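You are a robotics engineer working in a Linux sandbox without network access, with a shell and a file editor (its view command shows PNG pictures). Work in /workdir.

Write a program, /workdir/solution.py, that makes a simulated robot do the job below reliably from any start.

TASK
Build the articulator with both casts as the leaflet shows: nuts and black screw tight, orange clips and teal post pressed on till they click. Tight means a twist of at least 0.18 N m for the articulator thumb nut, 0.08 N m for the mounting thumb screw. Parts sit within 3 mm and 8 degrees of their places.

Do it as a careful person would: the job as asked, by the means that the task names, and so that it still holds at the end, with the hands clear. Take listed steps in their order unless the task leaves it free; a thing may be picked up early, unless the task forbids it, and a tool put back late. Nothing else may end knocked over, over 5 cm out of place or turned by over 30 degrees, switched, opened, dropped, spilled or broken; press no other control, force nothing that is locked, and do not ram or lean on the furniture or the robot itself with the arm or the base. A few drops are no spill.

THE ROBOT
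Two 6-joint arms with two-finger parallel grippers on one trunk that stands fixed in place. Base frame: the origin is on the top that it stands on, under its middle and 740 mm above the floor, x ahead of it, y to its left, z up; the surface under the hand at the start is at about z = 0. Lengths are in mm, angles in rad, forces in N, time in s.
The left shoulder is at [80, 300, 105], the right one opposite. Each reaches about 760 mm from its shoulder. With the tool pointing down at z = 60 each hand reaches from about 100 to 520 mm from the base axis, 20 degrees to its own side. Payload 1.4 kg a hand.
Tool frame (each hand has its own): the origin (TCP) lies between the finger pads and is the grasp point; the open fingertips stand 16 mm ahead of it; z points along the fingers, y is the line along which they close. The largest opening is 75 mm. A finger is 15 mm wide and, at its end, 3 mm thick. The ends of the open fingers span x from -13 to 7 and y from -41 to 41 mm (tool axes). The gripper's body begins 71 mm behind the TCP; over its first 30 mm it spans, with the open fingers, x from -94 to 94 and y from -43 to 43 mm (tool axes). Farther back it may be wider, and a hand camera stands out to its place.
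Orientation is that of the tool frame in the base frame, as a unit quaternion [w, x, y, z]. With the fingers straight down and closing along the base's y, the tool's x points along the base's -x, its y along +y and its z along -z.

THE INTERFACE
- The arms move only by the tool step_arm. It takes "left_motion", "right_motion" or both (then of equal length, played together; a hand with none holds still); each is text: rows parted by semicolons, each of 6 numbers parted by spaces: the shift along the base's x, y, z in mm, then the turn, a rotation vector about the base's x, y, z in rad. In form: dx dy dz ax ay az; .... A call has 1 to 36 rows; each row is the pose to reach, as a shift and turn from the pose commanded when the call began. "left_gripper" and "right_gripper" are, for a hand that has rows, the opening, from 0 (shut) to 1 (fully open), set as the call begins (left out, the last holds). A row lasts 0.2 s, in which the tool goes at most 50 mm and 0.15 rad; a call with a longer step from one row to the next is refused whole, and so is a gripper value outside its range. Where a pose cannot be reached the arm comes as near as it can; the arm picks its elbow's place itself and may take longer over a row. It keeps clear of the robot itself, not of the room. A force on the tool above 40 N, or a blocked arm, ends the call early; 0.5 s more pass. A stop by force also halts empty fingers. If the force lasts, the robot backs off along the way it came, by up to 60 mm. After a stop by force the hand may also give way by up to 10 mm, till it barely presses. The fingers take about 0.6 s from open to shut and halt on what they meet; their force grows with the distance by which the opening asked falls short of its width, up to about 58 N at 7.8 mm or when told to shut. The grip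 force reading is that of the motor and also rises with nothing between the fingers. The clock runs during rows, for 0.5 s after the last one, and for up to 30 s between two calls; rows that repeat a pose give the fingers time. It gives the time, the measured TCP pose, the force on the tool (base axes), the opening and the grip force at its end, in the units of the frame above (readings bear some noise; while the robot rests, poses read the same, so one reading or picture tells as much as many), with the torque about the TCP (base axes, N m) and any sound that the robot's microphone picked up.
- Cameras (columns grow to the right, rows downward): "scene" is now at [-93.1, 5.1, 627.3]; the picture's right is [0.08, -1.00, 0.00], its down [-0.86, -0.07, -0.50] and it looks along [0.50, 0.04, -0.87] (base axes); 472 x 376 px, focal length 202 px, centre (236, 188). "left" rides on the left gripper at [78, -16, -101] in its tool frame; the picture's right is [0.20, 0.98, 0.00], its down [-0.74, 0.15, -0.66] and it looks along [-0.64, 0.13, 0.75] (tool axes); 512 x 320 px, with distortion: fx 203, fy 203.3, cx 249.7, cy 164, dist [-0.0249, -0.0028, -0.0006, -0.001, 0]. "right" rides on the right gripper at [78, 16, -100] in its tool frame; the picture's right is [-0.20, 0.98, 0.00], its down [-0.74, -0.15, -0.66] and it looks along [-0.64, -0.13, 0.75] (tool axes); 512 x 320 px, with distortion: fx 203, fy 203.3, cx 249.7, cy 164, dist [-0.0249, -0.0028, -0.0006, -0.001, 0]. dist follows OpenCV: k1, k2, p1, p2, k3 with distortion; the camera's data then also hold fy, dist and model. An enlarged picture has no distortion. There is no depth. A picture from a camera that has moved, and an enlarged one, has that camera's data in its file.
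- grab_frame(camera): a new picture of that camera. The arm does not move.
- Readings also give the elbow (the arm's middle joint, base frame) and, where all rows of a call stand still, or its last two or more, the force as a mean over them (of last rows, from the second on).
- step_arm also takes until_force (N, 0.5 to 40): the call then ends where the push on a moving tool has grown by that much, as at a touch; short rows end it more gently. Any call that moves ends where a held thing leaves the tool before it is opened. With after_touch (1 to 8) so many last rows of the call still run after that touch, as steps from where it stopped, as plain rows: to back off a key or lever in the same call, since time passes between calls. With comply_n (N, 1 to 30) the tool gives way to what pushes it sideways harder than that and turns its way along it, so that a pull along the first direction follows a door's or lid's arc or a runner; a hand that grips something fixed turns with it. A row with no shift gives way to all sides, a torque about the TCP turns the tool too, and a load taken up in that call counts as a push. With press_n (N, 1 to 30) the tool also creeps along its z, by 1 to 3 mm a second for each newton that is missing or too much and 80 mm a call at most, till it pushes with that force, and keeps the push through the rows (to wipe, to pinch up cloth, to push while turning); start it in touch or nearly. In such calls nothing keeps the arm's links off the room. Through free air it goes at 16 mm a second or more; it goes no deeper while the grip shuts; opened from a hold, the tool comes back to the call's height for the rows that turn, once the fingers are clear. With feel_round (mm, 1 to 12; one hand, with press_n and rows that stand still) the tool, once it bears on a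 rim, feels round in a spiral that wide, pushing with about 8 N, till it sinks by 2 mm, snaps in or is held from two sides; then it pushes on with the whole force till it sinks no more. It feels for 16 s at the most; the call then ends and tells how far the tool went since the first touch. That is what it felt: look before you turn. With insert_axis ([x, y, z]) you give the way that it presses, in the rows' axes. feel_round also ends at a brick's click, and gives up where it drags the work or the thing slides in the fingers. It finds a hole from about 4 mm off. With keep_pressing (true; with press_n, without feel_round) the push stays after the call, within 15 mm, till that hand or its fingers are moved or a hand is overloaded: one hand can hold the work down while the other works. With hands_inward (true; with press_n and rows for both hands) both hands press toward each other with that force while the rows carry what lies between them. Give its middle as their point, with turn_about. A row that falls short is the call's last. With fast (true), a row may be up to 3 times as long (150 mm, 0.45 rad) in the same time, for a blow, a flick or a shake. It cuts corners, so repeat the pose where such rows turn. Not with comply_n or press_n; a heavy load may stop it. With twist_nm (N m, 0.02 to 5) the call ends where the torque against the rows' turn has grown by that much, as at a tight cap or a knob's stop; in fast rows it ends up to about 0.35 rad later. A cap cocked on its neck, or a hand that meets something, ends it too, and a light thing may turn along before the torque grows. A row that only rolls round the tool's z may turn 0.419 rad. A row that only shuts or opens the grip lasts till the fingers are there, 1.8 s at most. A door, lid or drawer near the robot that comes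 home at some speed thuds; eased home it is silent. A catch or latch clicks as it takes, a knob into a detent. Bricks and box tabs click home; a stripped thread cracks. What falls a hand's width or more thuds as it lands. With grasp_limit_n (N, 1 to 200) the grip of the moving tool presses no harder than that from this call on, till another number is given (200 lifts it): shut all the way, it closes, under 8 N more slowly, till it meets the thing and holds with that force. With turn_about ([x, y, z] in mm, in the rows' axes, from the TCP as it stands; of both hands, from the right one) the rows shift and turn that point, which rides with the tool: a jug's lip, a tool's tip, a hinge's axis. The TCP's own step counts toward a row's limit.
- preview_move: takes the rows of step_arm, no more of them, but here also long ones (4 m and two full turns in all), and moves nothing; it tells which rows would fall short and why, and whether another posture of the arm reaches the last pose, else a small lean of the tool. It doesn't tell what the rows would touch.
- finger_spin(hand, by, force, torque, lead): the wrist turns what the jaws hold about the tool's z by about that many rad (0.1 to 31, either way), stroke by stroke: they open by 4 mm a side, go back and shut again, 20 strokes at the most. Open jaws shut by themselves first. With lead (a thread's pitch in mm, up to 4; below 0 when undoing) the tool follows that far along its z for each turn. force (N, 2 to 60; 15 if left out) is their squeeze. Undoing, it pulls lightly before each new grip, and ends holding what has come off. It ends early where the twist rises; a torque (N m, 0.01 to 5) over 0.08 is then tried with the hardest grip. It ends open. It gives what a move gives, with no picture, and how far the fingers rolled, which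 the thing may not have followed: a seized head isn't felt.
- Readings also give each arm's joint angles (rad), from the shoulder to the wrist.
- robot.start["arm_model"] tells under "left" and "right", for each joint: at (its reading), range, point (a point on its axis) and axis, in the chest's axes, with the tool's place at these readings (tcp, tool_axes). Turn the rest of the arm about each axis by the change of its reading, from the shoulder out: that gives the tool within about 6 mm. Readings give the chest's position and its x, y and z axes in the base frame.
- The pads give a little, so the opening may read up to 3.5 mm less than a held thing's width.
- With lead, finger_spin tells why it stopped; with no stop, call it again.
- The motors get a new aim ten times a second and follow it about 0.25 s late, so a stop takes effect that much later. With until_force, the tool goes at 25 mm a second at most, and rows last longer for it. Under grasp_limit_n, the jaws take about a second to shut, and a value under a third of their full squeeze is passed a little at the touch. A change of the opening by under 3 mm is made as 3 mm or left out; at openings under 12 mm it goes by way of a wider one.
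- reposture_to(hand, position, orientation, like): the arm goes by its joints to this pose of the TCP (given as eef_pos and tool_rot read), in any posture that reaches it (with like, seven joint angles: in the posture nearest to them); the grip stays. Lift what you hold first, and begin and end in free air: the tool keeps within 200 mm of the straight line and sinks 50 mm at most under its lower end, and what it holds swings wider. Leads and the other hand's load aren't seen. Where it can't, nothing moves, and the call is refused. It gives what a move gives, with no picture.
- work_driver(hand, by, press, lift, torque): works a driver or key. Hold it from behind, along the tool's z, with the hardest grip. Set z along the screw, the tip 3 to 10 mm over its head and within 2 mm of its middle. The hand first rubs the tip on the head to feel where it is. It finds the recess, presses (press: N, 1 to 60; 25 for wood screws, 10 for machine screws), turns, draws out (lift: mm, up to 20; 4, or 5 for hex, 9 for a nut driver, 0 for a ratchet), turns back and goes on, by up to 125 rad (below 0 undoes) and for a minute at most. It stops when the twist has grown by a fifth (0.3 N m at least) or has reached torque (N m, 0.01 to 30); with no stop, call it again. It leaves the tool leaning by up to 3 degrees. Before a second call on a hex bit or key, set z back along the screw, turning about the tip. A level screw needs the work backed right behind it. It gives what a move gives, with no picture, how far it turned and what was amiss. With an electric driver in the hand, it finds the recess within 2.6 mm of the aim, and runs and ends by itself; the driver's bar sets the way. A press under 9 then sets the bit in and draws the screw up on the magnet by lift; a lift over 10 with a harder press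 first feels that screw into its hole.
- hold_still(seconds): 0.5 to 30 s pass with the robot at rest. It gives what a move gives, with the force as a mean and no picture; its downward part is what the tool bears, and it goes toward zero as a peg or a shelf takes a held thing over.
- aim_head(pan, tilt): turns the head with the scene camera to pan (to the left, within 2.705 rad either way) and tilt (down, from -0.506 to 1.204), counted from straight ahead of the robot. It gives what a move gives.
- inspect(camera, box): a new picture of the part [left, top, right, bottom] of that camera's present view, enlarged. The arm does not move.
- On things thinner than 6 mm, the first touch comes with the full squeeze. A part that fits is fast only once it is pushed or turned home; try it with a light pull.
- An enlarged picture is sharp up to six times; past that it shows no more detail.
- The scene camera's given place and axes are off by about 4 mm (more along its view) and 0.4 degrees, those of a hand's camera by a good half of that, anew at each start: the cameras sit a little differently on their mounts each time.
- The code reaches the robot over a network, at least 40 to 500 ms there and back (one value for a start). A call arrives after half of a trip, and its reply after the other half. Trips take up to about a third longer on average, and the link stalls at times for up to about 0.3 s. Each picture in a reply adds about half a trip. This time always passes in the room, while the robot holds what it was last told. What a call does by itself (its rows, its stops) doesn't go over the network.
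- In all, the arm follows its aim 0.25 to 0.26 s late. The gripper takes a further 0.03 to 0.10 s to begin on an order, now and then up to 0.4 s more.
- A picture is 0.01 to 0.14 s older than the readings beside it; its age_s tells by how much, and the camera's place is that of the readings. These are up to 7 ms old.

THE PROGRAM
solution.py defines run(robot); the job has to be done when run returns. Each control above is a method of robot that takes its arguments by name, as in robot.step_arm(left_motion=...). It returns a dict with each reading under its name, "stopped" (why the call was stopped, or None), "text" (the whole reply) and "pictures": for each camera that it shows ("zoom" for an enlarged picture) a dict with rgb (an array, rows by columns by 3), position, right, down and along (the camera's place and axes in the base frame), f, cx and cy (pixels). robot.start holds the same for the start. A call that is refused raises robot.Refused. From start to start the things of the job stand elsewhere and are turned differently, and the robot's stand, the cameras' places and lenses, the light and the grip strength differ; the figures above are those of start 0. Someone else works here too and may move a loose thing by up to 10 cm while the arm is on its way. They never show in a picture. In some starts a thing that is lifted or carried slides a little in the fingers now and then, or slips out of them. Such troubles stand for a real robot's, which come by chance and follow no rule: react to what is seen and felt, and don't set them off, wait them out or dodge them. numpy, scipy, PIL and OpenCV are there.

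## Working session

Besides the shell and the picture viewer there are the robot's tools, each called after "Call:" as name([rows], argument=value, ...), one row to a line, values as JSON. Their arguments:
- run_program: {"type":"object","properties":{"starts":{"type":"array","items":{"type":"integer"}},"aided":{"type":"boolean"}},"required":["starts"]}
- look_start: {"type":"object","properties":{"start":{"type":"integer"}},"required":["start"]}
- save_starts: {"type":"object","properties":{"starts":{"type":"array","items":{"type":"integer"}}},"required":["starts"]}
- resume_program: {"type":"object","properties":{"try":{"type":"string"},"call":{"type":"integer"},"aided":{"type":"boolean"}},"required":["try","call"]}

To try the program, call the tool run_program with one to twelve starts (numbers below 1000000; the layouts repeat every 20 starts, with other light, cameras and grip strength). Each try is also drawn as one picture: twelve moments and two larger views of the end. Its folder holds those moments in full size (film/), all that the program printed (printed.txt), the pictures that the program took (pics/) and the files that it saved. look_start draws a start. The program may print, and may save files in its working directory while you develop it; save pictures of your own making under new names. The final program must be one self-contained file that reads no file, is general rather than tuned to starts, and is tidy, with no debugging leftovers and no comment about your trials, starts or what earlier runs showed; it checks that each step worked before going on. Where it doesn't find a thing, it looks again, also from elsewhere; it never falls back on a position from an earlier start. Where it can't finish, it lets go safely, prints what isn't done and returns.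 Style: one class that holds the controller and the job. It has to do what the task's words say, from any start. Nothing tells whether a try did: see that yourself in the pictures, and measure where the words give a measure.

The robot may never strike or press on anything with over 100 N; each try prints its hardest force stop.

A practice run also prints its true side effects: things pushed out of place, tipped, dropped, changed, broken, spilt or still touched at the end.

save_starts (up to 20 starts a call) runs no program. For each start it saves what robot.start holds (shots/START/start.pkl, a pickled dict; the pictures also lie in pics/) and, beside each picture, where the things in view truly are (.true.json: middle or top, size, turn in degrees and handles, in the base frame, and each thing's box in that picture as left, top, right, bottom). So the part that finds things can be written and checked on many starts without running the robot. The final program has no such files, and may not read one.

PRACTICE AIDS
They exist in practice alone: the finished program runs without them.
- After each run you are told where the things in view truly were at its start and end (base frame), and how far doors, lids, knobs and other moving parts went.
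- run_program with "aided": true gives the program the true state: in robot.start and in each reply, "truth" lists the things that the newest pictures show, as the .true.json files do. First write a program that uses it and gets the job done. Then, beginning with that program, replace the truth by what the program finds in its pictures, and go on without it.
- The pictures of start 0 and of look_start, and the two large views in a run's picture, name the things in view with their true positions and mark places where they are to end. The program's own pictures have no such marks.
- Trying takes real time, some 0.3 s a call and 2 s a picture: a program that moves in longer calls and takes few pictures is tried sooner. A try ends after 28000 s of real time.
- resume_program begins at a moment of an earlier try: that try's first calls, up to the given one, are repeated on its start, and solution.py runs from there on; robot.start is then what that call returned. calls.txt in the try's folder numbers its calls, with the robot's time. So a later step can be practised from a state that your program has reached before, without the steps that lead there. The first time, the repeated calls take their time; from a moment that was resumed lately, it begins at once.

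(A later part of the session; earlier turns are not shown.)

```bash
cd /workdir && for r in 013 014 015 016; do echo == $r; grep -v " pic " runs/${r}_start0/printed.txt | cut -c1-190 | tail -24; done
```

```text
== 013
[197 337s] nut z 95.07 tool [ 74.74  56.47 106.23] base [234.33  86.75   0.39]
Traceback (most recent call last):
  File "solution.py", line 1327, in run
    try: (EXPERIMENT or Dev.work)(b)
         ~~~~~~~~~~~~~~~~~~~~~~~~^^^
  File "solution.py", line 1359, in experiment
    b.drive(hand, ps[:1], 0, rest=6, grasp_limit_n=15)
    ~~~~~~~^^^^^^^^^^^^^^^^^^^^^^^^^^^^^^^^^^^^^^^^^^^
  File "solution.py", line 981, in drive
    reply = self.call("step_arm", **{hand.name + "_motion": text}, **options)
  File "solution.py", line 1261, in call
    r = super().call(control, **kw)
  File "solution.py", line 596, in call
    reply = getattr(self.robot, control)(**arguments)
Refused: row 1 steps farther than a row can; nothing moved

[198 337s] SNAP fail
real time 6 cpu 1
== 014
[226 413s]    shut 27.2 (array([-0.02, -0.03,  0.01]), [-0.6, -0.3, 0.0], 15.6)
[228 420s]    rolled True -1.59 (array([-0.11, -0.1 , -0.02]), [-1.6, 1.9, -1.9], 15.5) tool [ 73.12  59.62 107.43] lag [ 0.13 -0.47  0.35 -0.31  0.74 -0.4 ]
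[232 427s] nut z 91.97 tool [ 73.75  59.75 107.27] base [234.71  87.37   0.58]
[233 430s]    shut 26.5 (array([-0.03, -0.01,  0.03]), [-0.4, -0.5, 0.6], 15.2)
[235 437s]    rolled True -1.59 (array([-0.11, -0.06,  0.09]), [2.1, -1.3, 1.8], 12.5) tool [ 73.06  59.42 108.22] lag [ 0.19 -0.52  0.38 -0.35  0.98 -0.36]
[239 445s] nut z 91.29 tool [ 74.59  59.44 109.15] base [234.71  87.38   0.65]
[240 448s]    shut 27.2 (array([ 0.02,  0.02, -0.02]), [-0.5, -0.6, 0.6], 11.5)
[242 456s]    rolled True -1.59 (array([ 0.  ,  0.08, -0.02]), [-1.3, 0.4, -0.6], 11.2) tool [ 71.48  57.86 107.06] lag [-0.25 -0.37  0.3  -0.2   1.08 -0.67]
[246 463s] nut z 90.88 tool [ 74.33  60.64 108.33] base [234.82  87.48   0.67]
[247 466s]    shut 27.4 (array([-0.04,  0.  , -0.02]), [0.4, 0.3, 0.2], 14.0)
[249 474s]    rolled True -1.59 (array([0.04, 0.12, 0.01]), [1.4, -0.6, 0.4], 13.7) tool [ 72.5   58.25 106.86] lag [-0.09 -0.51  0.4  -0.14  0.7  -0.45]
[253 482s] nut z 89.26 tool [ 73.34  60.7  107.43] base [234.69  86.92   0.37]
[254 484s]    shut 26.3 (array([-0.04, -0.14,  0.03]), [-1.4, 0.0, -0.5], 15.9)
[256 491s]    rolled True -1.59 (array([-0.03,  0.01,  0.06]), [1.0, -0.4, -0.1], 11.8) tool [ 72.79  59.52 107.43] lag [ 0.11 -0.59  0.53 -0.44  0.59 -0.54]
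[260 499s] nut z 88.11 tool [ 75.14  58.88 107.23] base [234.67  86.94   0.37]
[261 502s]    shut 27.2 (array([ 0.01,  0.12, -0.03]), [0.8, -1.4, 1.6], 13.5)
[263 511s]    rolled True -1.6 (array([ 0.04,  0.15, -0.02]), [0.7, -0.1, 0.9], 11.9) tool [ 73.03  59.19 107.74] lag [ 0.04 -0.22  0.11  0.28  0.69 -0.28]
[267 518s] nut z 87.6 tool [ 72.67  60.16 108.44] base [234.84  86.72   0.25]
[268 522s]    shut 27.0 (array([-0.03, -0.06,  0.01]), [-0.9, -1.2, -0.1], 15.5)
[270 528s] step_arm {'stopped': 'stopped in row 7 (left hand): the torque grew by the amount asked; the commanded pose is now the measured one', 'stopped in row 7 (left hand)': 'the torque g
[270 528s]    rolled False -1.56 (array([-0.06, -0.11,  0.01]), [-1.6, 2.1, -2.7], 15.4) tool [ 72.11  60.64 106.94] lag [-0.23 -0.28  0.18  0.02  0.02  0.16]
[272 528s] nut z 87.76 tool [ 73.29  60.87 107.85] base [234.84  86.87   0.25]
[272 528s] SNAP c
real time 540 cpu 6
== 015
[274 532s] 1.5 J6 -0.11 lag [-0.23 -0.51  0.42  0.03  0.03 -1.23] (array([-0.13, -0.23,  0.1 ]), [-1.7, 0.0, 0.5], 39.2) 26.6
[275 533s] 3.0 J6 -1.09 lag [-0.24 -0.63  0.54 -0.07  0.08 -1.76] (array([-0.15, -0.14,  0.19]), [-1.4, 0.3, 0.0], 39.2) 26.6
[276 534s] 4.5 J6 -2.18 lag [-0.25 -0.86  0.78 -0.17  0.09 -2.18] (array([-0.23, -0.21,  0.16]), [-1.3, 1.2, 0.2], 39.3) 26.6
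[277 536s] 6.0 J6 -3.78 lag [-0.15 -0.92  0.84 -0.26  0.09 -2.1 ] (array([-0.19, -0.15,  0.19]), [-0.4, 0.4, -0.7], 39.6) 26.6
[278 536s] base [234.73  86.83   0.43]
[279 538s] 7.5 J6 -5.21 lag [-0.39 -0.8   0.8  -0.12  0.03 -2.18] (array([0.02, 0.02, 0.2 ]), [0.6, -0.4, 1.6], 39.4) 26.6
[280 539s] 9.0 J6 -6.59 lag [-0.48 -0.75  0.69  0.02 -0.08 -2.34] (array([-0.01,  0.03,  0.24]), [0.0, 0.3, 0.4], 39.7) 26.6
[281 540s] 10.5 J6 -7.91 lag [-0.35 -0.86  0.87 -0.19  0.04 -2.56] (array([-0.19, -0.15,  0.24]), [-0.6, 0.4, -0.1], 39.7) 26.6
[282 542s] 12.0 J6 -9.51 lag [-0.5  -0.8   0.7   0.06 -0.07 -2.5 ] (array([-0.01, -0.02,  0.28]), [-0.1, -0.5, 1.6], 39.1) 26.6
[283 542s] base [234.73  86.83   0.43]
[284 543s] 13.5 J6 -10.37 lag [-0.44 -0.97  0.92 -0.15  0.05 -3.19] (array([-0.22, -0.14,  0.28]), [0.0, 0.5, -0.4], 39.7) 26.6
[285 544s] 15.0 J6 -12.38 lag [-0.49 -0.86  0.75 -0.01 -0.06 -2.74] (array([-0.24, -0.15,  0.29]), [-1.6, 0.3, -1.3], 40.0) 26.8
[286 546s] 16.5 J6 -13.87 lag [-0.38 -1.02  0.86 -0.1  -0.05 -2.81] (array([-0.22, -0.16,  0.29]), [-0.6, 0.2, 1.3], 41.0) 26.8
[287 547s] 18.0 J6 -15.41 lag [-0.51 -0.84  0.67  0.04 -0.16 -2.84] (array([-0.13, -0.06,  0.24]), [-0.2, -0.3, 0.2], 41.2) 26.8
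[288 547s] base [234.73  86.83   0.43]
[289 549s] 19.5 J6 -17.19 lag [-0.59 -0.83  0.61  0.06 -0.21 -2.64] (array([0.11, 0.08, 0.26]), [0.3, -1.5, 0.4], 40.0) 26.8
[290 550s] 21.0 J6 -18.68 lag [-0.61 -0.94  0.82 -0.08 -0.2  -2.73] (array([-0.21, -0.21,  0.21]), [-0.5, -0.2, -1.5], 40.5) 26.8
real time 71 cpu 1
== 016
[276 538s] 4 J6 -2.69 lag [-0.15 -0.6   0.71 -0.13  0.38 -0.91] (array([ 0.12, -0.12, -0.01]), [-0.2, -0.5, 1.7], 58.1) 25.9
[277 539s] 8 J6 -6.42 lag [-0.2  -0.67  0.89 -0.28  0.46 -0.72] (array([ 0.11, -0.1 ,  0.01]), [1.8, -1.0, 0.0], 57.5) 25.0
[278 540s] 12 J6 -9.0 lag [-0.04 -0.61  0.87 -0.15  0.7  -1.69] (array([ 0.11, -0.18,  0.12]), [-0.6, -1.4, 0.7], 57.7) 24.8
[279 541s] 16 J6 -12.03 lag [-0.24 -0.92  1.18 -0.36  0.55 -2.22] (array([-0.02, -0.05,  0.17]), [-0.1, -0.5, 0.9], 58.6) 24.8
[280 542s] 20 J6 -15.64 lag [-0.23 -0.4   0.61  0.17  0.62 -2.2 ] (array([0.03, 0.09, 0.24]), [0.3, -1.3, 2.1], 58.4) 24.8
[281 542s] base [234.35  86.75   0.41]
[282 544s] 24 J6 -18.51 lag [-0.07 -0.72  0.93 -0.15  0.7  -3.  ] (array([ 0.03, -0.25,  0.29]), [-3.5, 0.2, -2.0], 57.5) 24.8
[283 545s] 28 J6 -21.72 lag [-0.1  -0.66  0.93  0.04  0.67 -3.42] (array([-0.04,  0.28,  0.34]), [4.0, -2.7, 2.4], 58.2) 24.8
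[284 546s] 32 J6 -25.1 lag [-0.04 -0.57  0.79  0.17  0.8  -3.69] (array([0.02, 0.01, 0.53]), [-0.2, -2.6, 2.3], 58.2) 24.8
[285 547s] 36 J6 -27.9 lag [ 0.06 -0.79  1.07  0.03  0.89 -4.56] (array([-0.12, -0.34,  0.52]), [-2.2, -1.2, 0.6], 58.0) 24.8
[286 548s] 40 J6 -31.23 lag [-0.04 -0.69  0.97  0.23  0.74 -4.94] (array([ 0.03, -0.1 ,  0.58]), [-0.4, -1.8, 1.5], 58.3) 25.0
[287 548s] base [234.36  87.18   0.09]
[288 550s] 44 J6 -34.61 lag [ 0.09 -0.54  0.76  0.5   0.94 -5.29] (array([ 0.01, -0.02,  0.7 ]), [-0.3, -2.1, 2.9], 58.0) 25.0
[289 551s] 48 J6 -38.1 lag [ 0.21 -0.82  1.15  0.08  1.09 -5.56] (array([-0.18, -0.29,  0.76]), [-1.0, -0.3, 1.4], 58.1) 25.2
[290 552s] 52 J6 -42.4 lag [ 0.02 -1.    1.38 -0.05  1.29 -5.05] (array([-0.25, -0.26,  0.64]), [-1.3, -0.7, -0.1], 57.3) 25.7
[291 553s] 56 J6 -47.04 lag [-0.1  -0.91  1.21  0.06  1.39 -4.24] (array([-0.26, -0.27,  0.56]), [-1.7, -0.6, 1.2], 58.0) 25.9
[292 554s] 60 J6 -51.74 lag [-0.19 -0.59  0.94  0.07  1.54 -3.41] (array([0.06, 0.  , 0.54]), [-2.5, -2.2, -0.3], 57.6) 26.3
[293 554s] base [234.72  87.73  -0.35]
real time 97 cpu 1
```

```bash
cd /workdir && wc -l src/*.py && cat src/act.py
```

```text
  661 src/act.py
   17 src/dbg.py
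    4 src/end.py
  333 src/geo.py
  110 src/kit.py
  463 src/see.py
  115 src/wrap.py
   32 src/x_nut.py
   41 src/x_p.py
   16 src/x_s.py
   28 src/x_spin.py
   16 src/x_t.py
 1836 total

    # ------------------------------------------------------------------ looking

    def picture(self, camera):
        picture = self.call("grab_frame", camera=camera.name)["pictures"][camera.name]
        view = make_view(picture, camera)
        view.good = self.take_in(view)
        assembly = self.family(self.base)
        if self.base.known and support(view.hits, assembly, 1) < 0.55:
            seen = sum(len(view.hits.get(t.name, [])) for t in assembly)
            self.base.known = seen < 120 or self.refit(view, self.base, (6, 6, 0), (0, 0, 3))
        return view

    def enlarge(self, wide, points):
        """Takes in an enlarged picture of the part of a wide one that shows these points."""
        pixels = project(wide, apply(inverse(self.where(wide.camera)), points))
        pixels = np.clip(pixels, 0, wide.size)
        size = wide.size * np.clip(((np.ptp(pixels, axis=0) + 12) / wide.size).max(), 1 / 6, 0.7)
        corner = np.clip((pixels.min(0) + pixels.max(0) - size) / 2, 0, wide.size - size)
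        reply = self.call("inspect", camera=wide.camera.name, box=[int(v) for v in np.r_[corner, corner + size]])
        view = make_view(reply["pictures"]["zoom"], wide.camera)
        view.good = self.take_in(view)
        return view

    def look_at(self, hand, part, also=()):
        """A wide and a close look at a part, and at more points. Tells whether it is where it was thought."""
        view = self.picture(hand.camera)
        if part.known:
            view = self.enlarge(view, np.vstack([apply(self.where(part), part.kind.shape.points), *also]))
        return part.known and support(view.hits, [part]) > 0.55

    def scan_from_head(self):
        wide = self.picture(self.head)
        for y in (120, -120, -360, 360):
            corners = np.c_[box(270, 320, (0, y)), np.full(4, 20)]
            self.seek_all(self.enlarge(wide, apply(self.where(self.mat), corners)))

    def lookout(self, hand, inward, radius=215):
        """A tool pose over the hand's side of the table, so many degrees toward the other side."""
        yaw = inward * DEG * (-1 if hand.name == "left" else 1)
        place = hand.foot.anchor[:2, 3] + radius * np.array([np.cos(yaw), np.sin(yaw)])
        return pose((*place, 170), pointing_down(yaw, 0))

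    def scan_from_hand(self, hand, directions):
        for inward in directions:
            self.travel(hand, self.lookout(hand, inward), None if hand.held else WIDEST)
            wide = self.picture(hand.camera)
            if not wide.good:
                continue
            self.seek_all(wide)
            if not all(t.known for t in self.things):
                below = np.c_[box(130, 200, (0, 0)), np.zeros(4)]
                where = self.where(hand)
                self.seek_all(self.enlarge(wide, apply(flat(*where[:2, 3], 20, heading(where) + np.pi), below)))

    def survey(self):
        """Finds everything, and learns each arm's errors from a few postures."""
        for tilt in (1.05, 1.2, 0.85):
            self.call("aim_head", pan=0.0, tilt=tilt)
            if self.find_mat(self.call("grab_frame", camera="scene")["pictures"]["scene"]):
                break
        else:
            raise RuntimeError("the mat isn't in sight")
        self.scan_from_head()
        for hand in self.hands:
            self.scan_from_hand(hand, (5, 45, -45))

    def search(self, thing):
        """Looks for a thing from everywhere until it is found."""
        for directions in ((0, -45), (50, 20, -20, -70)):
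            for hand in self.hands:
                if not thing.known:
                    self.park(self.other(hand))
                    self.scan_from_hand(hand, directions)
            if not thing.known:
                self.scan_from_head()
        if not thing.known:
            raise RuntimeError(f"the {thing.name} isn't to be found")

    # ------------------------------------------------------------------ moving an arm

    def other(self, hand):
        return self.hands[hand is self.hands[0]]

    @staticmethod
    def bearing(hand, where):
        away = where[:2, 3] - hand.foot.anchor[:2, 3]
        return np.arctan2(away[1], away[0])

    def solve(self, hand, goal, joints=None):
        """Readings at which the true tool comes nearest to a pose, and its miss in mm plus degrees."""
        if joints is None:
            bearing = self.bearing(hand, goal)
            roll = (heading(goal) - bearing) % (2 * np.pi) - np.pi
            joints = np.clip([-bearing, 0.4, 1.4, 1.0, 1.57, roll], hand.low, hand.high)
        last = np.inf
        for _ in range(40):
            where, _, screws, _ = self.posture(hand, joints)
            miss = np.r_[goal[:3, 3] - where[:3, 3], 20 * rotvec(goal @ inverse(where))]
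            if norm(miss) < 0.01 or abs(last - norm(miss)) < 0.005 * norm(miss):
                break
            slopes = np.vstack([screws[:3] + cross(screws[3:].T, where[:3, 3]).T, 20 * screws[3:]])
            wish = slopes.T @ miss
            slopes *= ~((joints <= hand.low) & (wish < 0) | (joints >= hand.high) & (wish > 0))
            step = np.linalg.solve(slopes.T @ slopes + np.eye(6), slopes.T @ miss)
            joints = np.clip(joints + step / max(1, np.abs(step).max() / 0.4), hand.low, hand.high)
            last = norm(miss)
        return joints, norm(miss[:3]) + norm(miss[3:]) / 20 / DEG

    def drive(self, hand, postures, opening=None, rest=2, **options):
        """Takes the arm through postures, one a row or more if need be. Tells whether nothing stopped it."""
        aims, limits = [hand.aim], np.array([48, 0.145]) * (3 if options.get("fast") else 1)
        for joints in postures + postures[-1:] * rest:
            step = inverse(self.kinematics(hand, aims[-1])[0]) @ self.kinematics(hand, joints + hand.lag)[0]
            share = (np.array([norm(step[:3, 3]), norm(rotvec(step))]) / limits).max()
            aims += list(np.linspace(aims[-1], joints + hand.lag, 2 + int(share) + int(share / 1.5))[1:])
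        if opening is not None:
            options[hand.name + "_gripper"] = float(np.clip(opening / WIDEST, 0, 1))
        for first in range(1, len(aims), 36):
            origin, rows = self.kinematics(hand, hand.aim)[0], [np.zeros(6)]
            for aim in aims[first:first + 36]:
                where = self.kinematics(hand, aim)[0]
                rotation = rotvec(where @ inverse(origin))
                rotation = min(rotation, rotation - 2 * np.pi * unit(rotation), key=lambda r: norm(r - rows[-1][3:]))
                rows.append(np.r_[where[:3, 3] - origin[:3, 3], rotation])
            text = "; ".join(" ".join(f"{value:.5f}" for value in row) for row in rows[1:])
            reply = self.call("step_arm", **{hand.name + "_motion": text}, **options)
            self.forget(hand.play, PLAY)
            if reply["stopped"] or any("out of reach" in key for key in reply):
                hand.aim = hand.joints + hand.lag
                return False
            hand.aim = aim
        return True

    def aimed(self, hand):
        """The posture that the arm is told to have, whatever holds it back."""
        return hand.aim - hand.lag

    def rest_free(self, hand, share=1.0):
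        """Notes how far the arm trails its command while it touches nothing."""
        hand.lag = hand.lag + share * (hand.aim - self.joints(hand) - hand.lag)

    def relax(self, hand):
        self.drive(hand, [self.joints(hand)])

    def line(self, hand, joints, goal, step):
        """Postures that take the tool straight from where these joints have it to a pose."""
        start = self.posture(hand, joints)[0]
        shift, rotation = goal[:3, 3] - start[:3, 3], rotvec(goal @ inverse(start))
        count, postures = 1 + int(max(norm(shift) / step, norm(rotation) / 0.1)), []
        for share in np.arange(1, count + 1) / count:
            where = pose(start[:3, 3] + share * shift, turn(share * rotation) @ start[:3, :3])
            joints = self.solve(hand, where, joints)[0]
            postures.append(joints)
        return postures

    def glide(self, hand, goal, step=8, **options):
        return self.drive(hand, self.line(hand, self.aimed(hand), goal, step), **options)

    def run_up(self, hand, joints):
        """Postures that reach one with every joint turning as it will when the tool goes on down, so that
        friction leaves the same offset each time."""
        lower = self.solve(hand, up(-20) @ self.posture(hand, joints)[0], joints)[0]
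        back = np.where(lower > joints - 3e-4, STICKING, -STICKING)
        return [np.clip(joints - share * back, hand.low, hand.high) for share in (1, 1, 1, 0.6, 0.3, 0.1, 0)]

    def gaps(self, hand, where, body, ignore=()):
        """Distances from the gripper with its tool at a pose, and from what it holds, to each thing."""
        moving = [(body, where)]
        if hand.held:
            moving.append((hand.held.kind.shape, where @ self.relative(hand.held, hand)[0]))
        return np.array([min(gap(*mover, t.kind.shape, self.where(t)) for mover in moving)
                         for t in self.things if t.anchor is not None and t is not hand.held and t not in ignore])

    def self_gap(self, hand, joints, body):
        """By how much the gripper keeps farther from its own arm than the robot demands."""
        as_read, points, _ = self.kinematics(hand, joints)
        return min(gap(body, as_read, *link) - kept for link, kept in zip(arm_links(points), (15, 2)))

    def route(self, hand, goal, body, margin):
        """Tool poses on a way that goes up, round the arm itself, over everything else and ends over a pose."""
        first, last = self.aimed(hand), self.solve(hand, goal)[0]
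        start, axis = self.posture(hand, first)[0], hand.foot.anchor[:2, 3]
        count = 2 + int(max(norm(goal[:3, 3] - start[:3, 3]) / 25, np.abs(last - first).max() / 0.1))
        floor = MAT_TOP + 16 + (40 + hand.held.kind.tips if hand.held else 70)
        floor *= norm(goal[:2, 3] - start[:2, 3]) > 40
        stations, joints, height = [], first, 0.0
        for share in np.linspace(0, 1, count):
            where = self.posture(hand, first + share * (last - first))[0]
            where[:3, 3] = start[:3, 3] + share * (goal[:3, 3] - start[:3, 3])
            where[2, 3] = max(where[2, 3], height - 24, floor)
            for _ in range(60):
                joints = self.solve(hand, where, joints)[0]
                if 0 < share < 1 and self.self_gap(hand, joints, body) < margin:
                    where[:2, 3] += 8 * unit(where[:2, 3] - axis)
                elif where[2, 3] < 300 and self.gaps(hand, self.posture(hand, joints)[0], body).min() < 16:
                    where[2, 3] += 6
                else:
                    break
            stations.append(where)
            height = where[2, 3]
        heights = np.array([where[2, 3] for where in stations])
        heights = np.minimum(np.maximum.accumulate(heights), np.maximum.accumulate(heights[::-1])[::-1])
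        padded = np.pad(heights, 1, "edge")
        for where, height in zip(stations, np.maximum.reduce([padded[:-2], heights, padded[2:]])):
            where[2, 3] = height
        return stations

    def travel(self, hand, goal, opening=None):
        """Goes up, over everything in the way and down to a pose."""
        for margin in (12, 30, 45):
            stations = self.route(hand, goal, self.gripper(hand, max(hand.width, opening or 0)), margin)
            if (stations[0] - self.where(hand))[2, 3] > 4:
                self.glide(hand, stations[0], 12, rest=1)
            postures = [self.aimed(hand)]
            for where in stations[1:]:
                postures += self.line(hand, postures[-1], where, 35)
            postures += postures[-1:] * 2 + self.line(hand, postures[-1], goal, 10)
            if self.drive(hand, postures[:-1] + self.run_up(hand, postures[-1]), opening):
                self.rest_free(hand)
                return
        raise RuntimeError(f"the {hand.name} arm was stopped on its way")

    def park(self, hand):
        goal = self.lookout(hand, -40, 250)
        if norm((self.where(hand) - goal)[:3, 3]) > 30:
            self.travel(hand, goal)

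    # ------------------------------------------------------------------ choosing a grip

    def awkwardness(self, hand, where, opening, rise, part):
        """The cost of working with the tool at a pose, and up to rise above it; infinite if that can't be."""
        stretch = norm(where[:2, 3] - hand.foot.anchor[:2, 3])
        if norm(where[:2, 3] - self.other(hand).foot.anchor[:2, 3]) < 220:
            return np.inf
        joints, miss = self.solve(hand, where)
        if miss > 0.3:
            return np.inf
        higher, miss = self.solve(hand, up(rise) @ where, joints)
        if miss > 0.3:
            return np.inf
        body = self.gripper(hand, opening)
        over_mat = apply(inverse(self.where(self.mat)) @ where, body.points)
        to_leaflets = (125 + over_mat[:, 2] / 3 - over_mat[:, 0]).min()
        to_itself = min(self.self_gap(hand, joints, body), self.self_gap(hand, higher, body))
        held, hand.held = hand.held, None
        gaps = np.r_[self.gaps(hand, where, body, (part, self.mat)), to_leaflets, to_itself + 5]
        hand.held = held
        if gaps.min() < 0.5 or to_itself < 0:
            return np.inf
        slack = np.minimum(np.minimum(joints, higher) - hand.low, hand.high - np.maximum(joints, higher))
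        return ((np.maximum(12 - gaps, 0) ** 2).sum() / 20 + 150 * (np.maximum(0.25 - slack, 0) ** 2).sum()
                + 0.3 * joints[5] ** 2 + (stretch / 350) ** 2)

    def to_take(self, grip, part, where):
        return self.awkwardness(grip.hand, where @ grip.tool, grip.width + 18, 40, part)

    def to_seat(self, grip, part, seat):
        return self.awkwardness(grip.hand, seat @ grip.tool, grip.width + 10, part.kind.entry + 8, part)

    @staticmethod
    def likenesses(its_kind):
        count = its_kind.symmetry or 24
        return [flat(0, 0, 0, 2 * np.pi * k / count) for k in range(count)]

    def grips(self, its_kind):
        """Each way to hold a part, the best tilts first. Those alike but for the part's symmetry share a key."""
        for tilt in sorted((0, 5, 10, 15, 20, 25, 30, 35, 42), key=lambda t: abs(t - its_kind.tilt)):
            for direction, x, y, width in its_kind.grips:
                for degrees in range(0, 360, 15) if direction is None else [direction]:
                    rotation = pointing_down(degrees * DEG, tilt * DEG)
                    tip = np.array([x, y, its_kind.tips + 6 * np.sin(tilt * DEG)])
                    for hand in self.hands:
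                        yield Record(hand=hand, tool=pose(tip - rotation @ [-1, 0, 16], rotation), width=width,
< truncated lines 289-362 >
...turn True
        self.look_again(hand, part)
        return False

    def look_again(self, hand, part):
        """Backs off from a part that isn't where it was thought to be, and looks for it round there."""
        self.travel(hand, up(50) @ self.where(hand), WIDEST)
        part.parent, part.anchor, part.known = None, self.where(part), False
        self.seek(self.picture(hand.camera), part)

    def near(self, part, grip, height):
        """Looks at a part again, and if it is still there brings the open fingers to height over the grip."""
        self.loosen(part, (0.4, 0.4, 0), (0, 0, 0.5))
        if not self.look_at(grip.hand, part):
            return False
        self.rest_free(grip.hand)
        return self.glide(grip.hand, up(height) @ self.where(part) @ grip.tool, 6)

    def holds(self, grip):
        return abs(grip.hand.width - grip.width + 1) < 4.5

    def grasp(self, part, grip):
        hand = grip.hand
        self.drive(hand, [self.aimed(hand)], 0, rest=8, grasp_limit_n=part.kind.squeeze)
        if self.holds(grip):
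            hand.held, hand.grip = part, grip
            self.loosen(part, (1, 1, 0.25), (0.7, 0.7, 2))
            if self.look_at(hand, part):
                self.attach(part, hand)
                return True
        self.let_go(grip)
        return False

    def let_go(self, grip):
        hand = grip.hand
        if hand.held and hand.held.parent is hand:
            self.attach(hand.held, None)
        hand.held = None
        self.drive(hand, [self.aimed(hand)], grip.width + 10, rest=4)

    def carrying(self, part, where):
        """The tool's pose that puts a held part at a pose."""
        return where @ inverse(self.relative(part, part.parent)[0])

    def still_held(self, part, grip, also=()):
        """Looks at the part in the fingers, in which it may have moved a little."""
        self.loosen(part, (0.3, 0.1, 0.3), (0.2, 0.6, 0.2), inverse(part.anchor) @ up(8))
        return self.holds(grip) and self.look_at(grip.hand, part, also)

    def set_down(self, part, grip, spot):
        hand = grip.hand
        self.travel(hand, self.carrying(part, up(12) @ spot))
        self.still_held(part, grip)
        self.glide(hand, self.carrying(part, up(-4) @ spot), 3)
        self.let_go(grip)
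        self.assume(part, spot, (2, 2, 0.05), (0.05, 0.05, 2))
        self.look_at(hand, part)

    def put_aside(self, part, grip):
        """Lays down a part that can't be made out in the fingers, if it is there at all, and looks for it."""
        hand = grip.hand
        if hand.width > 4:
            spots = [spot @ flat(0, 0, 0, heading(self.where(part))) for spot in self.free_spots(part, [hand])[:12]]
            self.set_down(part, grip, min(spots, key=lambda spot: self.to_take(grip, part, spot)))
        else:
            self.let_go(grip)
        self.look_again(hand, part)

    # ------------------------------------------------------------------ placing a part

    def seat(self, part, height=0.0):
        """The pose in which a part comes to rest on the articulator, or one so high over it."""
        place = part.place @ up(part.proud + height)
        if part.kind.on_arm:
            arm = self.relative(self.upper_arm, self.base)[0]
            place = flat(*arm[:2, 3], 0, heading(arm)) @ place
        return self.where(self.base) @ place

    def misfit(self, part):
        """How far a part's mating features lie beside those of its seat, and how high it is over it."""
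        miss = inverse(self.seat(part)) @ self.where(part)
        turned = abs(heading(miss)) * (part.kind.symmetry > 0)
        return norm(miss[:2, 3]) + part.kind.span * turned + 10 * lean(miss), miss[2, 3]

    def nudge(self):
        """Allows for what the hand's work may do to the articulator and the loose parts on it."""
        self.loosen(self.base, (0.15, 0.15, 0), (0, 0, 0.1))
        for part in self.family(self.base)[1:]:
            part.anchor = part.anchor @ twist(self.state[part.slot])
            self.forget(part.slot, [0.4, 0.4, 0.1, 0.1 * DEG, 0.1 * DEG, 0.5 * DEG])

    def line_up(self, part, grip):
        """Brings the held part just over its seat, looking and correcting in turn."""
        hand, hover = grip.hand, part.kind.entry + 4
        for attempt in range(6):
            self.nudge()
            guide = apply(self.seat(part, part.kind.entry - 12), np.c_[box(30, 30), np.zeros(4)])
            if not self.still_held(part, grip, [guide]):
                return False
            if not self.base.known:
                self.search(self.base)
                self.travel(hand, self.carrying(part, self.seat(part, hover)))
                continue
            self.rest_free(hand, 1 / (attempt + 1))
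            beside, height = self.misfit(part)
            if beside < 0.7 + 0.2 * attempt and abs(height - hover) < 3:
                break
            goal = self.carrying(part, self.seat(part, hover))
            self.drive(hand, self.run_up(hand, self.solve(hand, goal, self.joints(hand))[0]))
        return True

    def wiggle(self, part, hand, where, radius):
        postures = [self.aimed(hand)]
        for x, y in np.vstack([circle(radius, corners=10), circle(radius / 2, corners=6), (0, 0)]):
            turned = x * y / radius / max(part.kind.span, 15)
            postures.append(self.solve(hand, self.carrying(part, where @ flat(x, y, 0, turned)), postures[-1])[0])
        self.drive(hand, postures)

    def lower(self, part, grip):
        """Lowers the lined-up part onto its seat, wiggling it where it catches. Tells whether it got there."""
        hand, entry = grip.hand, part.kind.entry
        for height, good in [(entry - 9, entry - 4)] * (entry > 16) + [(-5, 2)]:
            self.glide(hand, self.carrying(part, self.seat(part, height)), 2 if height > entry - 22 else 5)
            for radius in (1.5, 2.5, None):
                if height > 0 and self.misfit(part)[1] < good:
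                    break
                self.nudge()
                if not self.still_held(part, grip):
                    return False
                if self.misfit(part)[1] < good:
                    break
                if not radius:
                    return False
                self.wiggle(part, hand, self.seat(part, height - 2), radius)
        return True

    def put(self, part, grip):
        """Brings a held part to its seat and leaves it there. Tells whether it then sits as it should."""
        hand, hover = grip.hand, part.kind.entry + 4
        part.place = part.place @ min(self.likenesses(part.kind),
                                      key=lambda turned: self.to_seat(grip, part, self.seat(part) @ turned))
        self.travel(hand, self.carrying(part, self.seat(part, hover)))
        self.clicked, seated = False, False
        for _ in range(4):
            if not self.line_up(part, grip):
                break
            seated = self.lower(part, grip) and (not part.kind.clicks or self.press(part, hand))
            if seated:
                break
            self.glide(hand, self.carrying(part, self.seat(part, hover)))
        if not seated:
            self.put_aside(part, grip)
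            return False
        self.relax(hand)
        self.let_go(grip)
        return self.sits(part, hand)

    def sits(self, part, hand):
        """Looks at a part that was let go. If it is on its seat, it counts as built in from now on."""
        self.nudge()
        self.attach(part, self.base)
        self.loosen(part, (0.5, 0.5, 1), (1, 1, 1))
        if not (self.look_at(hand, part) or self.refit(self.picture(hand.camera), part, (6, 6, 3), (10, 10, 10))):
            self.look_again(hand, part)
            return False
        beside, height = self.misfit(part)
        if beside > 3 + part.kind.span / 40 or height > 2.4:
            self.attach(part, None)
            return False
        self.settle(part)
        return True

    def settle(self, part):
        seat = inverse(self.where(self.base)) @ self.seat(part)
        self.expect(part, seat, (0.6, 0.6, 0.5), (0.3, 0.3, 2 if part.kind.symmetry else 100))

    # ------------------------------------------------------------------ making a part fast

    def press(self, part, hand):
        """Pushes the held part straight down, harder and harder, until it clicks. Tells whether it did."""
        start = self.joints(hand)
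        screws = self.posture(hand, start)[2]
        levers = (screws[:3] + cross(screws[3:].T, self.where(part)[:3, 3]).T)[2] / 1000
        for force in range(10, 43, 4):
            if self.clicked or not self.drive(hand, [start - force * levers / STIFFNESS], rest=1):
                break
        self.drive(hand, [start])
        if self.clicked:
            part.proud = 0.0
        return self.clicked

    def longest_stroke(self, part, centre, opening):
        """The hand and the tool's headings, 8 degrees apart, of the longest clockwise roll about a point."""
        best = None, []
        for leaning in (3, 9):
            for hand in self.hands:
                run = []
                for yaw in self.bearing(hand, pose(centre)) + DEG * np.arange(120, -121, -8):
                    joints, miss = self.solve(hand, pose(centre, pointing_down(yaw, 0)))
                    where = self.posture(hand, joints)[0]
                    free = (miss < leaning and self.awkwardness(hand, where, opening, 0, part) < 25
                            and self.gaps(hand, where, self.gripper(hand, opening), [part]).min() > 2.5)
                    run = run + [yaw] if free else []
                    best = max(best, (hand, run), key=lambda stroke: len(stroke[1]))
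            if len(best[1]) > 12:
                break
        if len(best[1]) < 5:
            raise RuntimeError(f"no hand can turn the {part.name}")
        return best

    def rolled(self, hand, centre, yaws):
        postures = [None]
        for yaw in yaws:
            postures.append(self.solve(hand, pose(centre, pointing_down(yaw, 0)), postures[-1])[0])
        return postures[1:]

    def screw_down(self, part):
        """Spins a nut or screw down with a light grip, stroke by stroke, and tightens it with a hard one."""
        on_axis, opening = apply(part.place, [0, 0, part.kind.tips + 17]), part.kind.grips[0][3] + 14
        hand, yaws = self.longest_stroke(part, apply(self.where(self.base), on_axis), opening)
        self.park(self.other(hand))
        for height in (28, 0):
            goal = pose(apply(self.where(self.base) @ up(height), on_axis), pointing_down(yaws[0], 0))
            self.travel(hand, goal, opening) if height else self.glide(hand, goal, 5)
            self.look_at(hand, part)
        resists = False
        for stroke in range(4 + int(600 / len(yaws))):
            centre = apply(self.where(self.base), on_axis)
            if resists and self.tighten(part, hand, centre, yaws):
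                part.proud = 0.0
                if part.kind.on_arm:
                    self.straighten(part, hand, opening)
                return self.sits(part, hand)
            postures = self.rolled(hand, centre, yaws[::2])
            resists = not resists and not self.drive(hand, postures[:1] * 5 + postures, 0, rest=1,
                                                     grasp_limit_n=18, twist_nm=0.08, fast=True)
            reached = np.argmin([abs(joints[5] - hand.joints[5]) for joints in postures])
            self.drive(hand, [self.joints(hand)] * 2 + postures[reached::-1], opening, fast=True)
            self.rest_free(hand, 0.4)
            if resists or stroke % 2:
                self.nudge()
                self.loosen(part, (0, 0, 1), (0, 0, 0))
                self.look_at(hand, part)
        return False

    def tighten(self, part, hand, centre, yaws):
        """With the hardest grip, keeps the last joint wound up by the wanted twist and lets the arm follow.
        Tells whether the part stopped turning under that twist."""
        postures = np.array(self.rolled(hand, centre, yaws[:9]))
        self.drive(hand, [postures[0]], 0, rest=6, grasp_limit_n=200)
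        tight = False
        while not tight and hand.joints[5] > postures[-1, 5]:
            joints = np.array([np.interp(-hand.joints[5], -postures[:, 5], column) for column in postures.T])
            joints[5] = hand.joints[5] - (part.kind.torque + 0.06) / STIFFNESS[5] - hand.lag[5]
            if not self.drive(hand, [joints], rest=0):
                break
            tight = STIFFNESS[5] * (hand.joints[5] - hand.aim[5]) > part.kind.torque
        joints[5] = hand.joints[5]
        self.drive(hand, [joints], rest=1)
        self.drive(hand, [joints], hand.width + 14, rest=3)
        return tight

    def straighten(self, screw, hand, opening):
        """With the fingers round the screw, shifts it sideways until the upper arm lies along the base."""
        pin = next(part for part in self.parts if part.kind is PIN)
        tool = self.where(hand)
        for attempt in range(6):
            self.nudge()
            self.look_at(hand, self.upper_arm)
            aside = (inverse(self.where(self.base)) @ self.seat(pin))[1, 3]
            if abs(aside) < 1.2 + 0.1 * attempt:
                break
            tool[:2, 3] = self.where(screw)[:2, 3]
            self.glide(hand, tool, opening=0, rest=5, grasp_limit_n=18)
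            shift = -(aside / 2 + np.sign(aside) * (2 + attempt / 2)) * self.where(self.base)[:3, 1]
            self.glide(hand, pose(shift) @ tool, 1)
            self.drive(hand, [self.joints(hand)], opening, rest=3)

    # ------------------------------------------------------------------ the job

    def step(self, part):
        for _ in range(5):
            if self.put(part, self.fetch(part)):
                break
        else:
            raise RuntimeError(f"the {part.name} doesn't go into its place")
        if part.kind.torque and not self.screw_down(part):
            raise RuntimeError(f"the {part.name} doesn't get tight")

    def withdraw(self):
        """Lays down whatever the hands still hold and takes them clear of the work."""
        for hand in sorted(self.hands, key=lambda hand: abs(self.where(hand)[1, 3])):
            try:
                if hand.held:
                    self.put_aside(hand.held, hand.grip)
                self.park(hand)
            except (RuntimeError, self.robot.Refused) as trouble:
                print(f"The {hand.name} hand isn't clear: {trouble}.")

    def work(self):
        if not self.mat.known:
            self.survey()
        for part in self.parts[self.done:]:
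            self.step(part)
            self.done += 1

    def build(self):
        try:
            self.work()
        except (RuntimeError, self.robot.Refused) as trouble:
            print(f"Giving up: {trouble}.")
        self.withdraw()
        missing = [part.name for part in self.parts[self.done:]]
        print("Not done: " + ", ".join(missing) + "." if missing else "The articulator is built.")
```

```bash
cd /workdir && cat src/kit.py && cat src/end.py && cat dev/make.py
```

```text
# ---------------------------------------------------------------------------------------------- the kit

def kind(name, *solids, **facts):
    """A kind of part. Its frame is at its foot; x points to the articulator's back when it is built in.

    symmetry  how many turns about z look alike; 0 for a round part
    rest      height of its foot over the mat where it lies ready
    rough     how far its true outline may lie from the model's
    colour    middle and spread of its tint, relative to the mat's
    grips     (direction in degrees, x, y, width) of each way to take it; direction None means any
    tips      height of the fingertips over its foot when it is held
    squeeze   grip force in N
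    tilt      the best tilt of the hand, in degrees
    entry     how far over its seat it first meets what guides it
    span      distance from its axis of the features that must meet
    proud     how far over its place it stays until it is screwed down or pressed on
    torque    the twist in N m to tighten it with, well over what it needs
    clicks    whether it is pressed on
    on_arm    whether it goes onto or through the upper arm, which has some play
    """
    usual = dict(symmetry=1, rest=0.0, rough=0.1, squeeze=30, tilt=15, span=0.0, proud=0.0,
                 torque=0.0, clicks=False, on_arm=False)
    return Record(name=name, shape=shape(*solids), **{**usual, **facts})


BOTH = (1, -1)
CAST = mirrored((25, 20), (20, 27), (8, 29.5), (-19, 22), (-29, 0))
TEETH = mirrored((17, 26), (0, 24), (-14, 17), (-23, 5))
KEY = mirrored((9.5, 12), (-9.5, 4.7))
CAST_GRIPS = [(0, 8, 0, 59), (180, 8, 0, 59), (90, -2, 0, 54), (-90, -2, 0, 54),
              (60, -1, -8, 58), (-120, -1, -8, 58), (-60, -1, 8, 58), (120, -1, 8, 58)]
GREY = ((0.15, -0.11, 0.25), (0.08, 0.07, 0.48))
WHITE = ((0.19, -0.17, 0.45), (0.08, 0.07, 0.42))

MAT = kind("mat", prism(rounded(box(239.9, 959.6), 3), -5, 0, 0, 2.1), symmetry=2, rough=0.5,
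           colour=((0, 0, -0.1), (0.08, 0.07, 0.35)))
BASE = kind(
    "base", prism(rounded(mirrored((95.8, 77.8), (51.7, 77.8), (-81.8, 23.9)), 7.7), 0, 13.9, 2.5, 0.8),
    *(peg((74, 60 * s), 4, 13.9, 103.8, 105, 2.8) for s in BOTH),
    *(peg((0, 18 * s), 3.05, 13.9, 16.2, 21, 1.5) for s in BOTH), peg((-62, 0), 4.1, 13.9, 14.4, 21, 2.5),
    colour=((0.13, -0.1, -0.4), (0.07, 0.07, 0.28)), rough=0.15)
HOLDER = kind("holder", prism(box(75.6, 31.3), 0, 21.4), symmetry=2, rough=0.4,
              colour=((0.05, -0.05, -0.8), (0.09, 0.09, 0.48)))
SLEEVE = kind(
    "sleeve", prism(circle(9.56), 0, 62, 0.67, 0.67), mark(circle(4.43), 62),
    symmetry=0, colour=GREY, grips=[(None, 0, 0, 19)], tips=36, entry=91)
BRIDGE = kind(
    "bridge", prism(rounded(box(150, 24), 5.7), 0, 12, 0.55, 0.55),
    *(mark(circle(4.47, (60 * s, 0)), 12) for s in BOTH),
    *(loft([(box(8.1, 6.1, (20 * s, 7.5 * t)), 12), (box(8.1, 6.1, (20 * s, 7.5 * t)), 33),
            (box(5.7, 2.2, (20 * s, 8.3 * t)), 36)], joined=0) for s in BOTH for t in BOTH),
    symmetry=2, colour=GREY, grips=[(d, x, 0, 24) for d in (0, 180) for x in (0, 10, -10)],
    tips=1.5, squeeze=45, entry=29, span=60)
NUT = kind(
    "thumb nut", prism(circle(13.8), 5.1, 15, 0.1, 1.1), prism(circle(9.2), 0, 5.1, 0.3, joined=1),
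    mark(circle(4.3), 15), symmetry=0, rough=0.2, colour=((0.31, -0.64, -0.2), (0.13, 0.22, 0.45)),
    grips=[(None, 0, 0, 27.6)], tips=3, entry=9.5, proud=7.5, torque=0.32)
LOWER_PLATE = kind(
    "lower plate", prism(circle(27.95, corners=60), 0, 10, 0.1, 1),
    *(mark(circle(3.32, (0, 18 * s)), 10) for s in BOTH), prism(KEY, 10, 15, 0, 1.3, seen=False),
    mark(inset(KEY, 1.3), 15), colour=((-0.32, 0.33, -0.1), (0.16, 0.14, 0.35)),
    grips=[(None, 0, 0, 56)], tips=1.5, entry=7, span=18)
TABLE = kind(
    "pin table", prism(circle(16), 0, 13.9, 0.9, 0.8),
    symmetry=0, rough=0.2, colour=WHITE, grips=[(None, 0, 0, 32)], tips=2, entry=7)
LOWER_CAST = kind(
    "lower cast", prism(CAST, 0, 16.1, 0.9, 0.8), prism(TEETH, 16.1, 28, seen=False),
    colour=((0.25, -0.52, 0.15), (0.09, 0.14, 0.42)), grips=CAST_GRIPS, tips=3, entry=5, span=12)
WAX = kind(
    "wax bite", prism(rounded(mirrored((16.8, 28.5), (-3, 27.2), (-17.6, 19.9), (-25.3, 8.1)), 4.3), 0, 9, 0.7),
    rough=0.25, colour=((0.88, 0.38, 0), (0.35, 0.22, 0.5)), tips=1.5, squeeze=6, entry=5, span=20,
    grips=[(0, 8, 0, 56), (180, 8, 0, 56), (90, -4, 0, 42), (-90, -4, 0, 42)])
UPPER_CAST = kind(
    "upper cast", prism(CAST, 12.3, 28.2, 0.4, 0.7), prism(TEETH, 0, 12.3, seen=False),
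    prism(KEY, 28.2, 33, 0, 1.3, seen=False), colour=WHITE, grips=CAST_GRIPS, tips=13, entry=5, span=20)
UPPER_PLATE = kind(
    "upper plate", prism(circle(27.97, corners=60), 0, 12.4, 0.15, 1.5), mark(circle(6.3), 12.4),
    mark(mirrored((-13, 6.2), (-25.4, 0)), 12.4), colour=((-0.55, -0.53, -0.17), (0.27, 0.17, 0.35)),
    grips=[(None, 0, 0, 56)], tips=2, entry=5, span=12)
ARM = kind(
    "upper arm", prism(rounded(box(155, 30.5, (1.5, 0)), 3.9), 0, 8, 0.45, 0.45),
    prism(circle(3.35, corners=20), -30.1, 30.1, 0.5, 0.5, frame=twist([74.6, 0, 4, 90 * DEG, 0, 0])),
    peg((40, 0), 3.5, 8, 13.5, 15.7, 2.2), mark(circle(4.8), 8), mark(circle(5.3, (-62, 0)), 8),
    rest=7, rough=0.15, colour=GREY, grips=[(0, 4, 0, 30.5), (180, 4, 0, 30.5)], tips=1, squeeze=50, entry=20, span=74)
CLIP = kind(
    "clip", prism(rounded(box(27.9, 15.05), 2.9), 0, 13.1, 0.75, 0.75),
    symmetry=2, colour=((0.62, -0.8, -0.1), (0.17, 0.32, 0.48)), grips=[(0, 0, 0, 15), (180, 0, 0, 15)],
    tips=2.5, squeeze=200, tilt=10, entry=6.5, span=10, proud=1.3, clicks=True)
POST = kind(
    "post", prism(circle(7.44), 0, 28, 0.35, 2.1),
    symmetry=0, colour=((-0.72, -0.13, -0.35), (0.32, 0.13, 0.45)), grips=[(None, 0, 0, 15)],
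    tips=10, squeeze=200, tilt=10, entry=7.5, proud=0.7, clicks=True, on_arm=True)
PIN = kind(
    "incisal pin", prism(circle(7.45), 77.9, 96, 1.7, 1.7), prism(circle(3.5, corners=20), 0, 77.9, 1, joined=1),
    symmetry=0, colour=((1.05, -0.28, -0.35), (0.32, 0.22, 0.45)), grips=[(None, 0, 0, 15)],
    tips=79, entry=75, on_arm=True)
SCREW = kind(
    "thumb screw", prism(circle(13.2), 14.4, 26, 0.9, 0.9), prism(circle(3, corners=20), 0, 14.4, 1, joined=1),
    symmetry=0, rest=10.5, rough=0.2, colour=((0.17, -0.15, -0.8), (0.08, 0.07, 0.42)),
    grips=[(None, 0, 0, 26.4)], tips=18, entry=6, proud=6, torque=0.2, on_arm=True)

# The leaflet's order: each part with its place on the base as x, y, z and a turn in degrees.
LEAFLET = [
    (SLEEVE, 74, -60, 14, 0), (SLEEVE, 74, 60, 14, 0), (BRIDGE, 74, 0, 76, 90),
    (NUT, 74, 60, 88, 0), (NUT, 74, -60, 88, 0), (LOWER_PLATE, 0, 0, 14, 0), (TABLE, -62, 0, 14, 0),
    (LOWER_CAST, -2, 0, 24, 0), (WAX, -0.5, 0, 48.2, 0), (UPPER_CAST, -2, 0, 53.4, 0), (UPPER_PLATE, 0, 0, 81.4, 0),
    (ARM, 0, 0, 94, 0), (CLIP, 74, -20, 105.2, 0), (CLIP, 74, 20, 105.2, 0),
    (POST, 40, 0, 102, 0), (PIN, -62, 0, 26.5, 0), (SCREW, 0, 0, 90.5, 0)]


def run(robot):
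    Builder(robot).build()
import os,sys,pickle,zlib,base64,argparse,re
a=argparse.ArgumentParser(); a.add_argument('--snap'); a.add_argument('--stop',type=int,default=99); a.add_argument('-v',type=int,default=0); a.add_argument('--ov',type=int,default=0); a.add_argument('--log',type=int,default=0); a.add_argument('--exp'); a.add_argument('--final',action='store_true'); a=a.parse_args()
R=lambda n:open(f'/workdir/src/{n}.py').read()
src=''.join(map(R,('geo','kit','see','act')))
if a.final: src+=R('end')
else:
    z=lambda o:base64.b64encode(zlib.compress(pickle.dumps(o))).decode(); snap=start=None
    if a.snap:
        run,tag=a.snap.split(':'); import glob; d=glob.glob(f'/workdir/runs/{run}*')[0]; s=pickle.load(open(f'{d}/snap_{tag}.pkl','rb')); snap=z(s); print(d,'call',s['n'])
        st=pickle.load(open(f'/workdir/shots/{d.split("start")[-1]}/start.pkl' if not os.path.exists(d+'/start.pkl') else d+'/start.pkl','rb'))
        for p in st['pictures'].values(): p.pop('rgb',0)
        start=z(st)
    src+=R('dbg')+R('wrap')+f'\nEXPERIMENT=None\nVERBOSE={a.v}\nOVERLAY={a.ov}\nLOG={a.log}\nSTOP={a.stop}\nSNAP={snap!r}\nSTART={start!r}\n'
    if a.exp: src+=R(a.exp)+'\nEXPERIMENT=experiment\n'
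open('/workdir/solution.py','w').write(src); compile(src,'s','exec')
```

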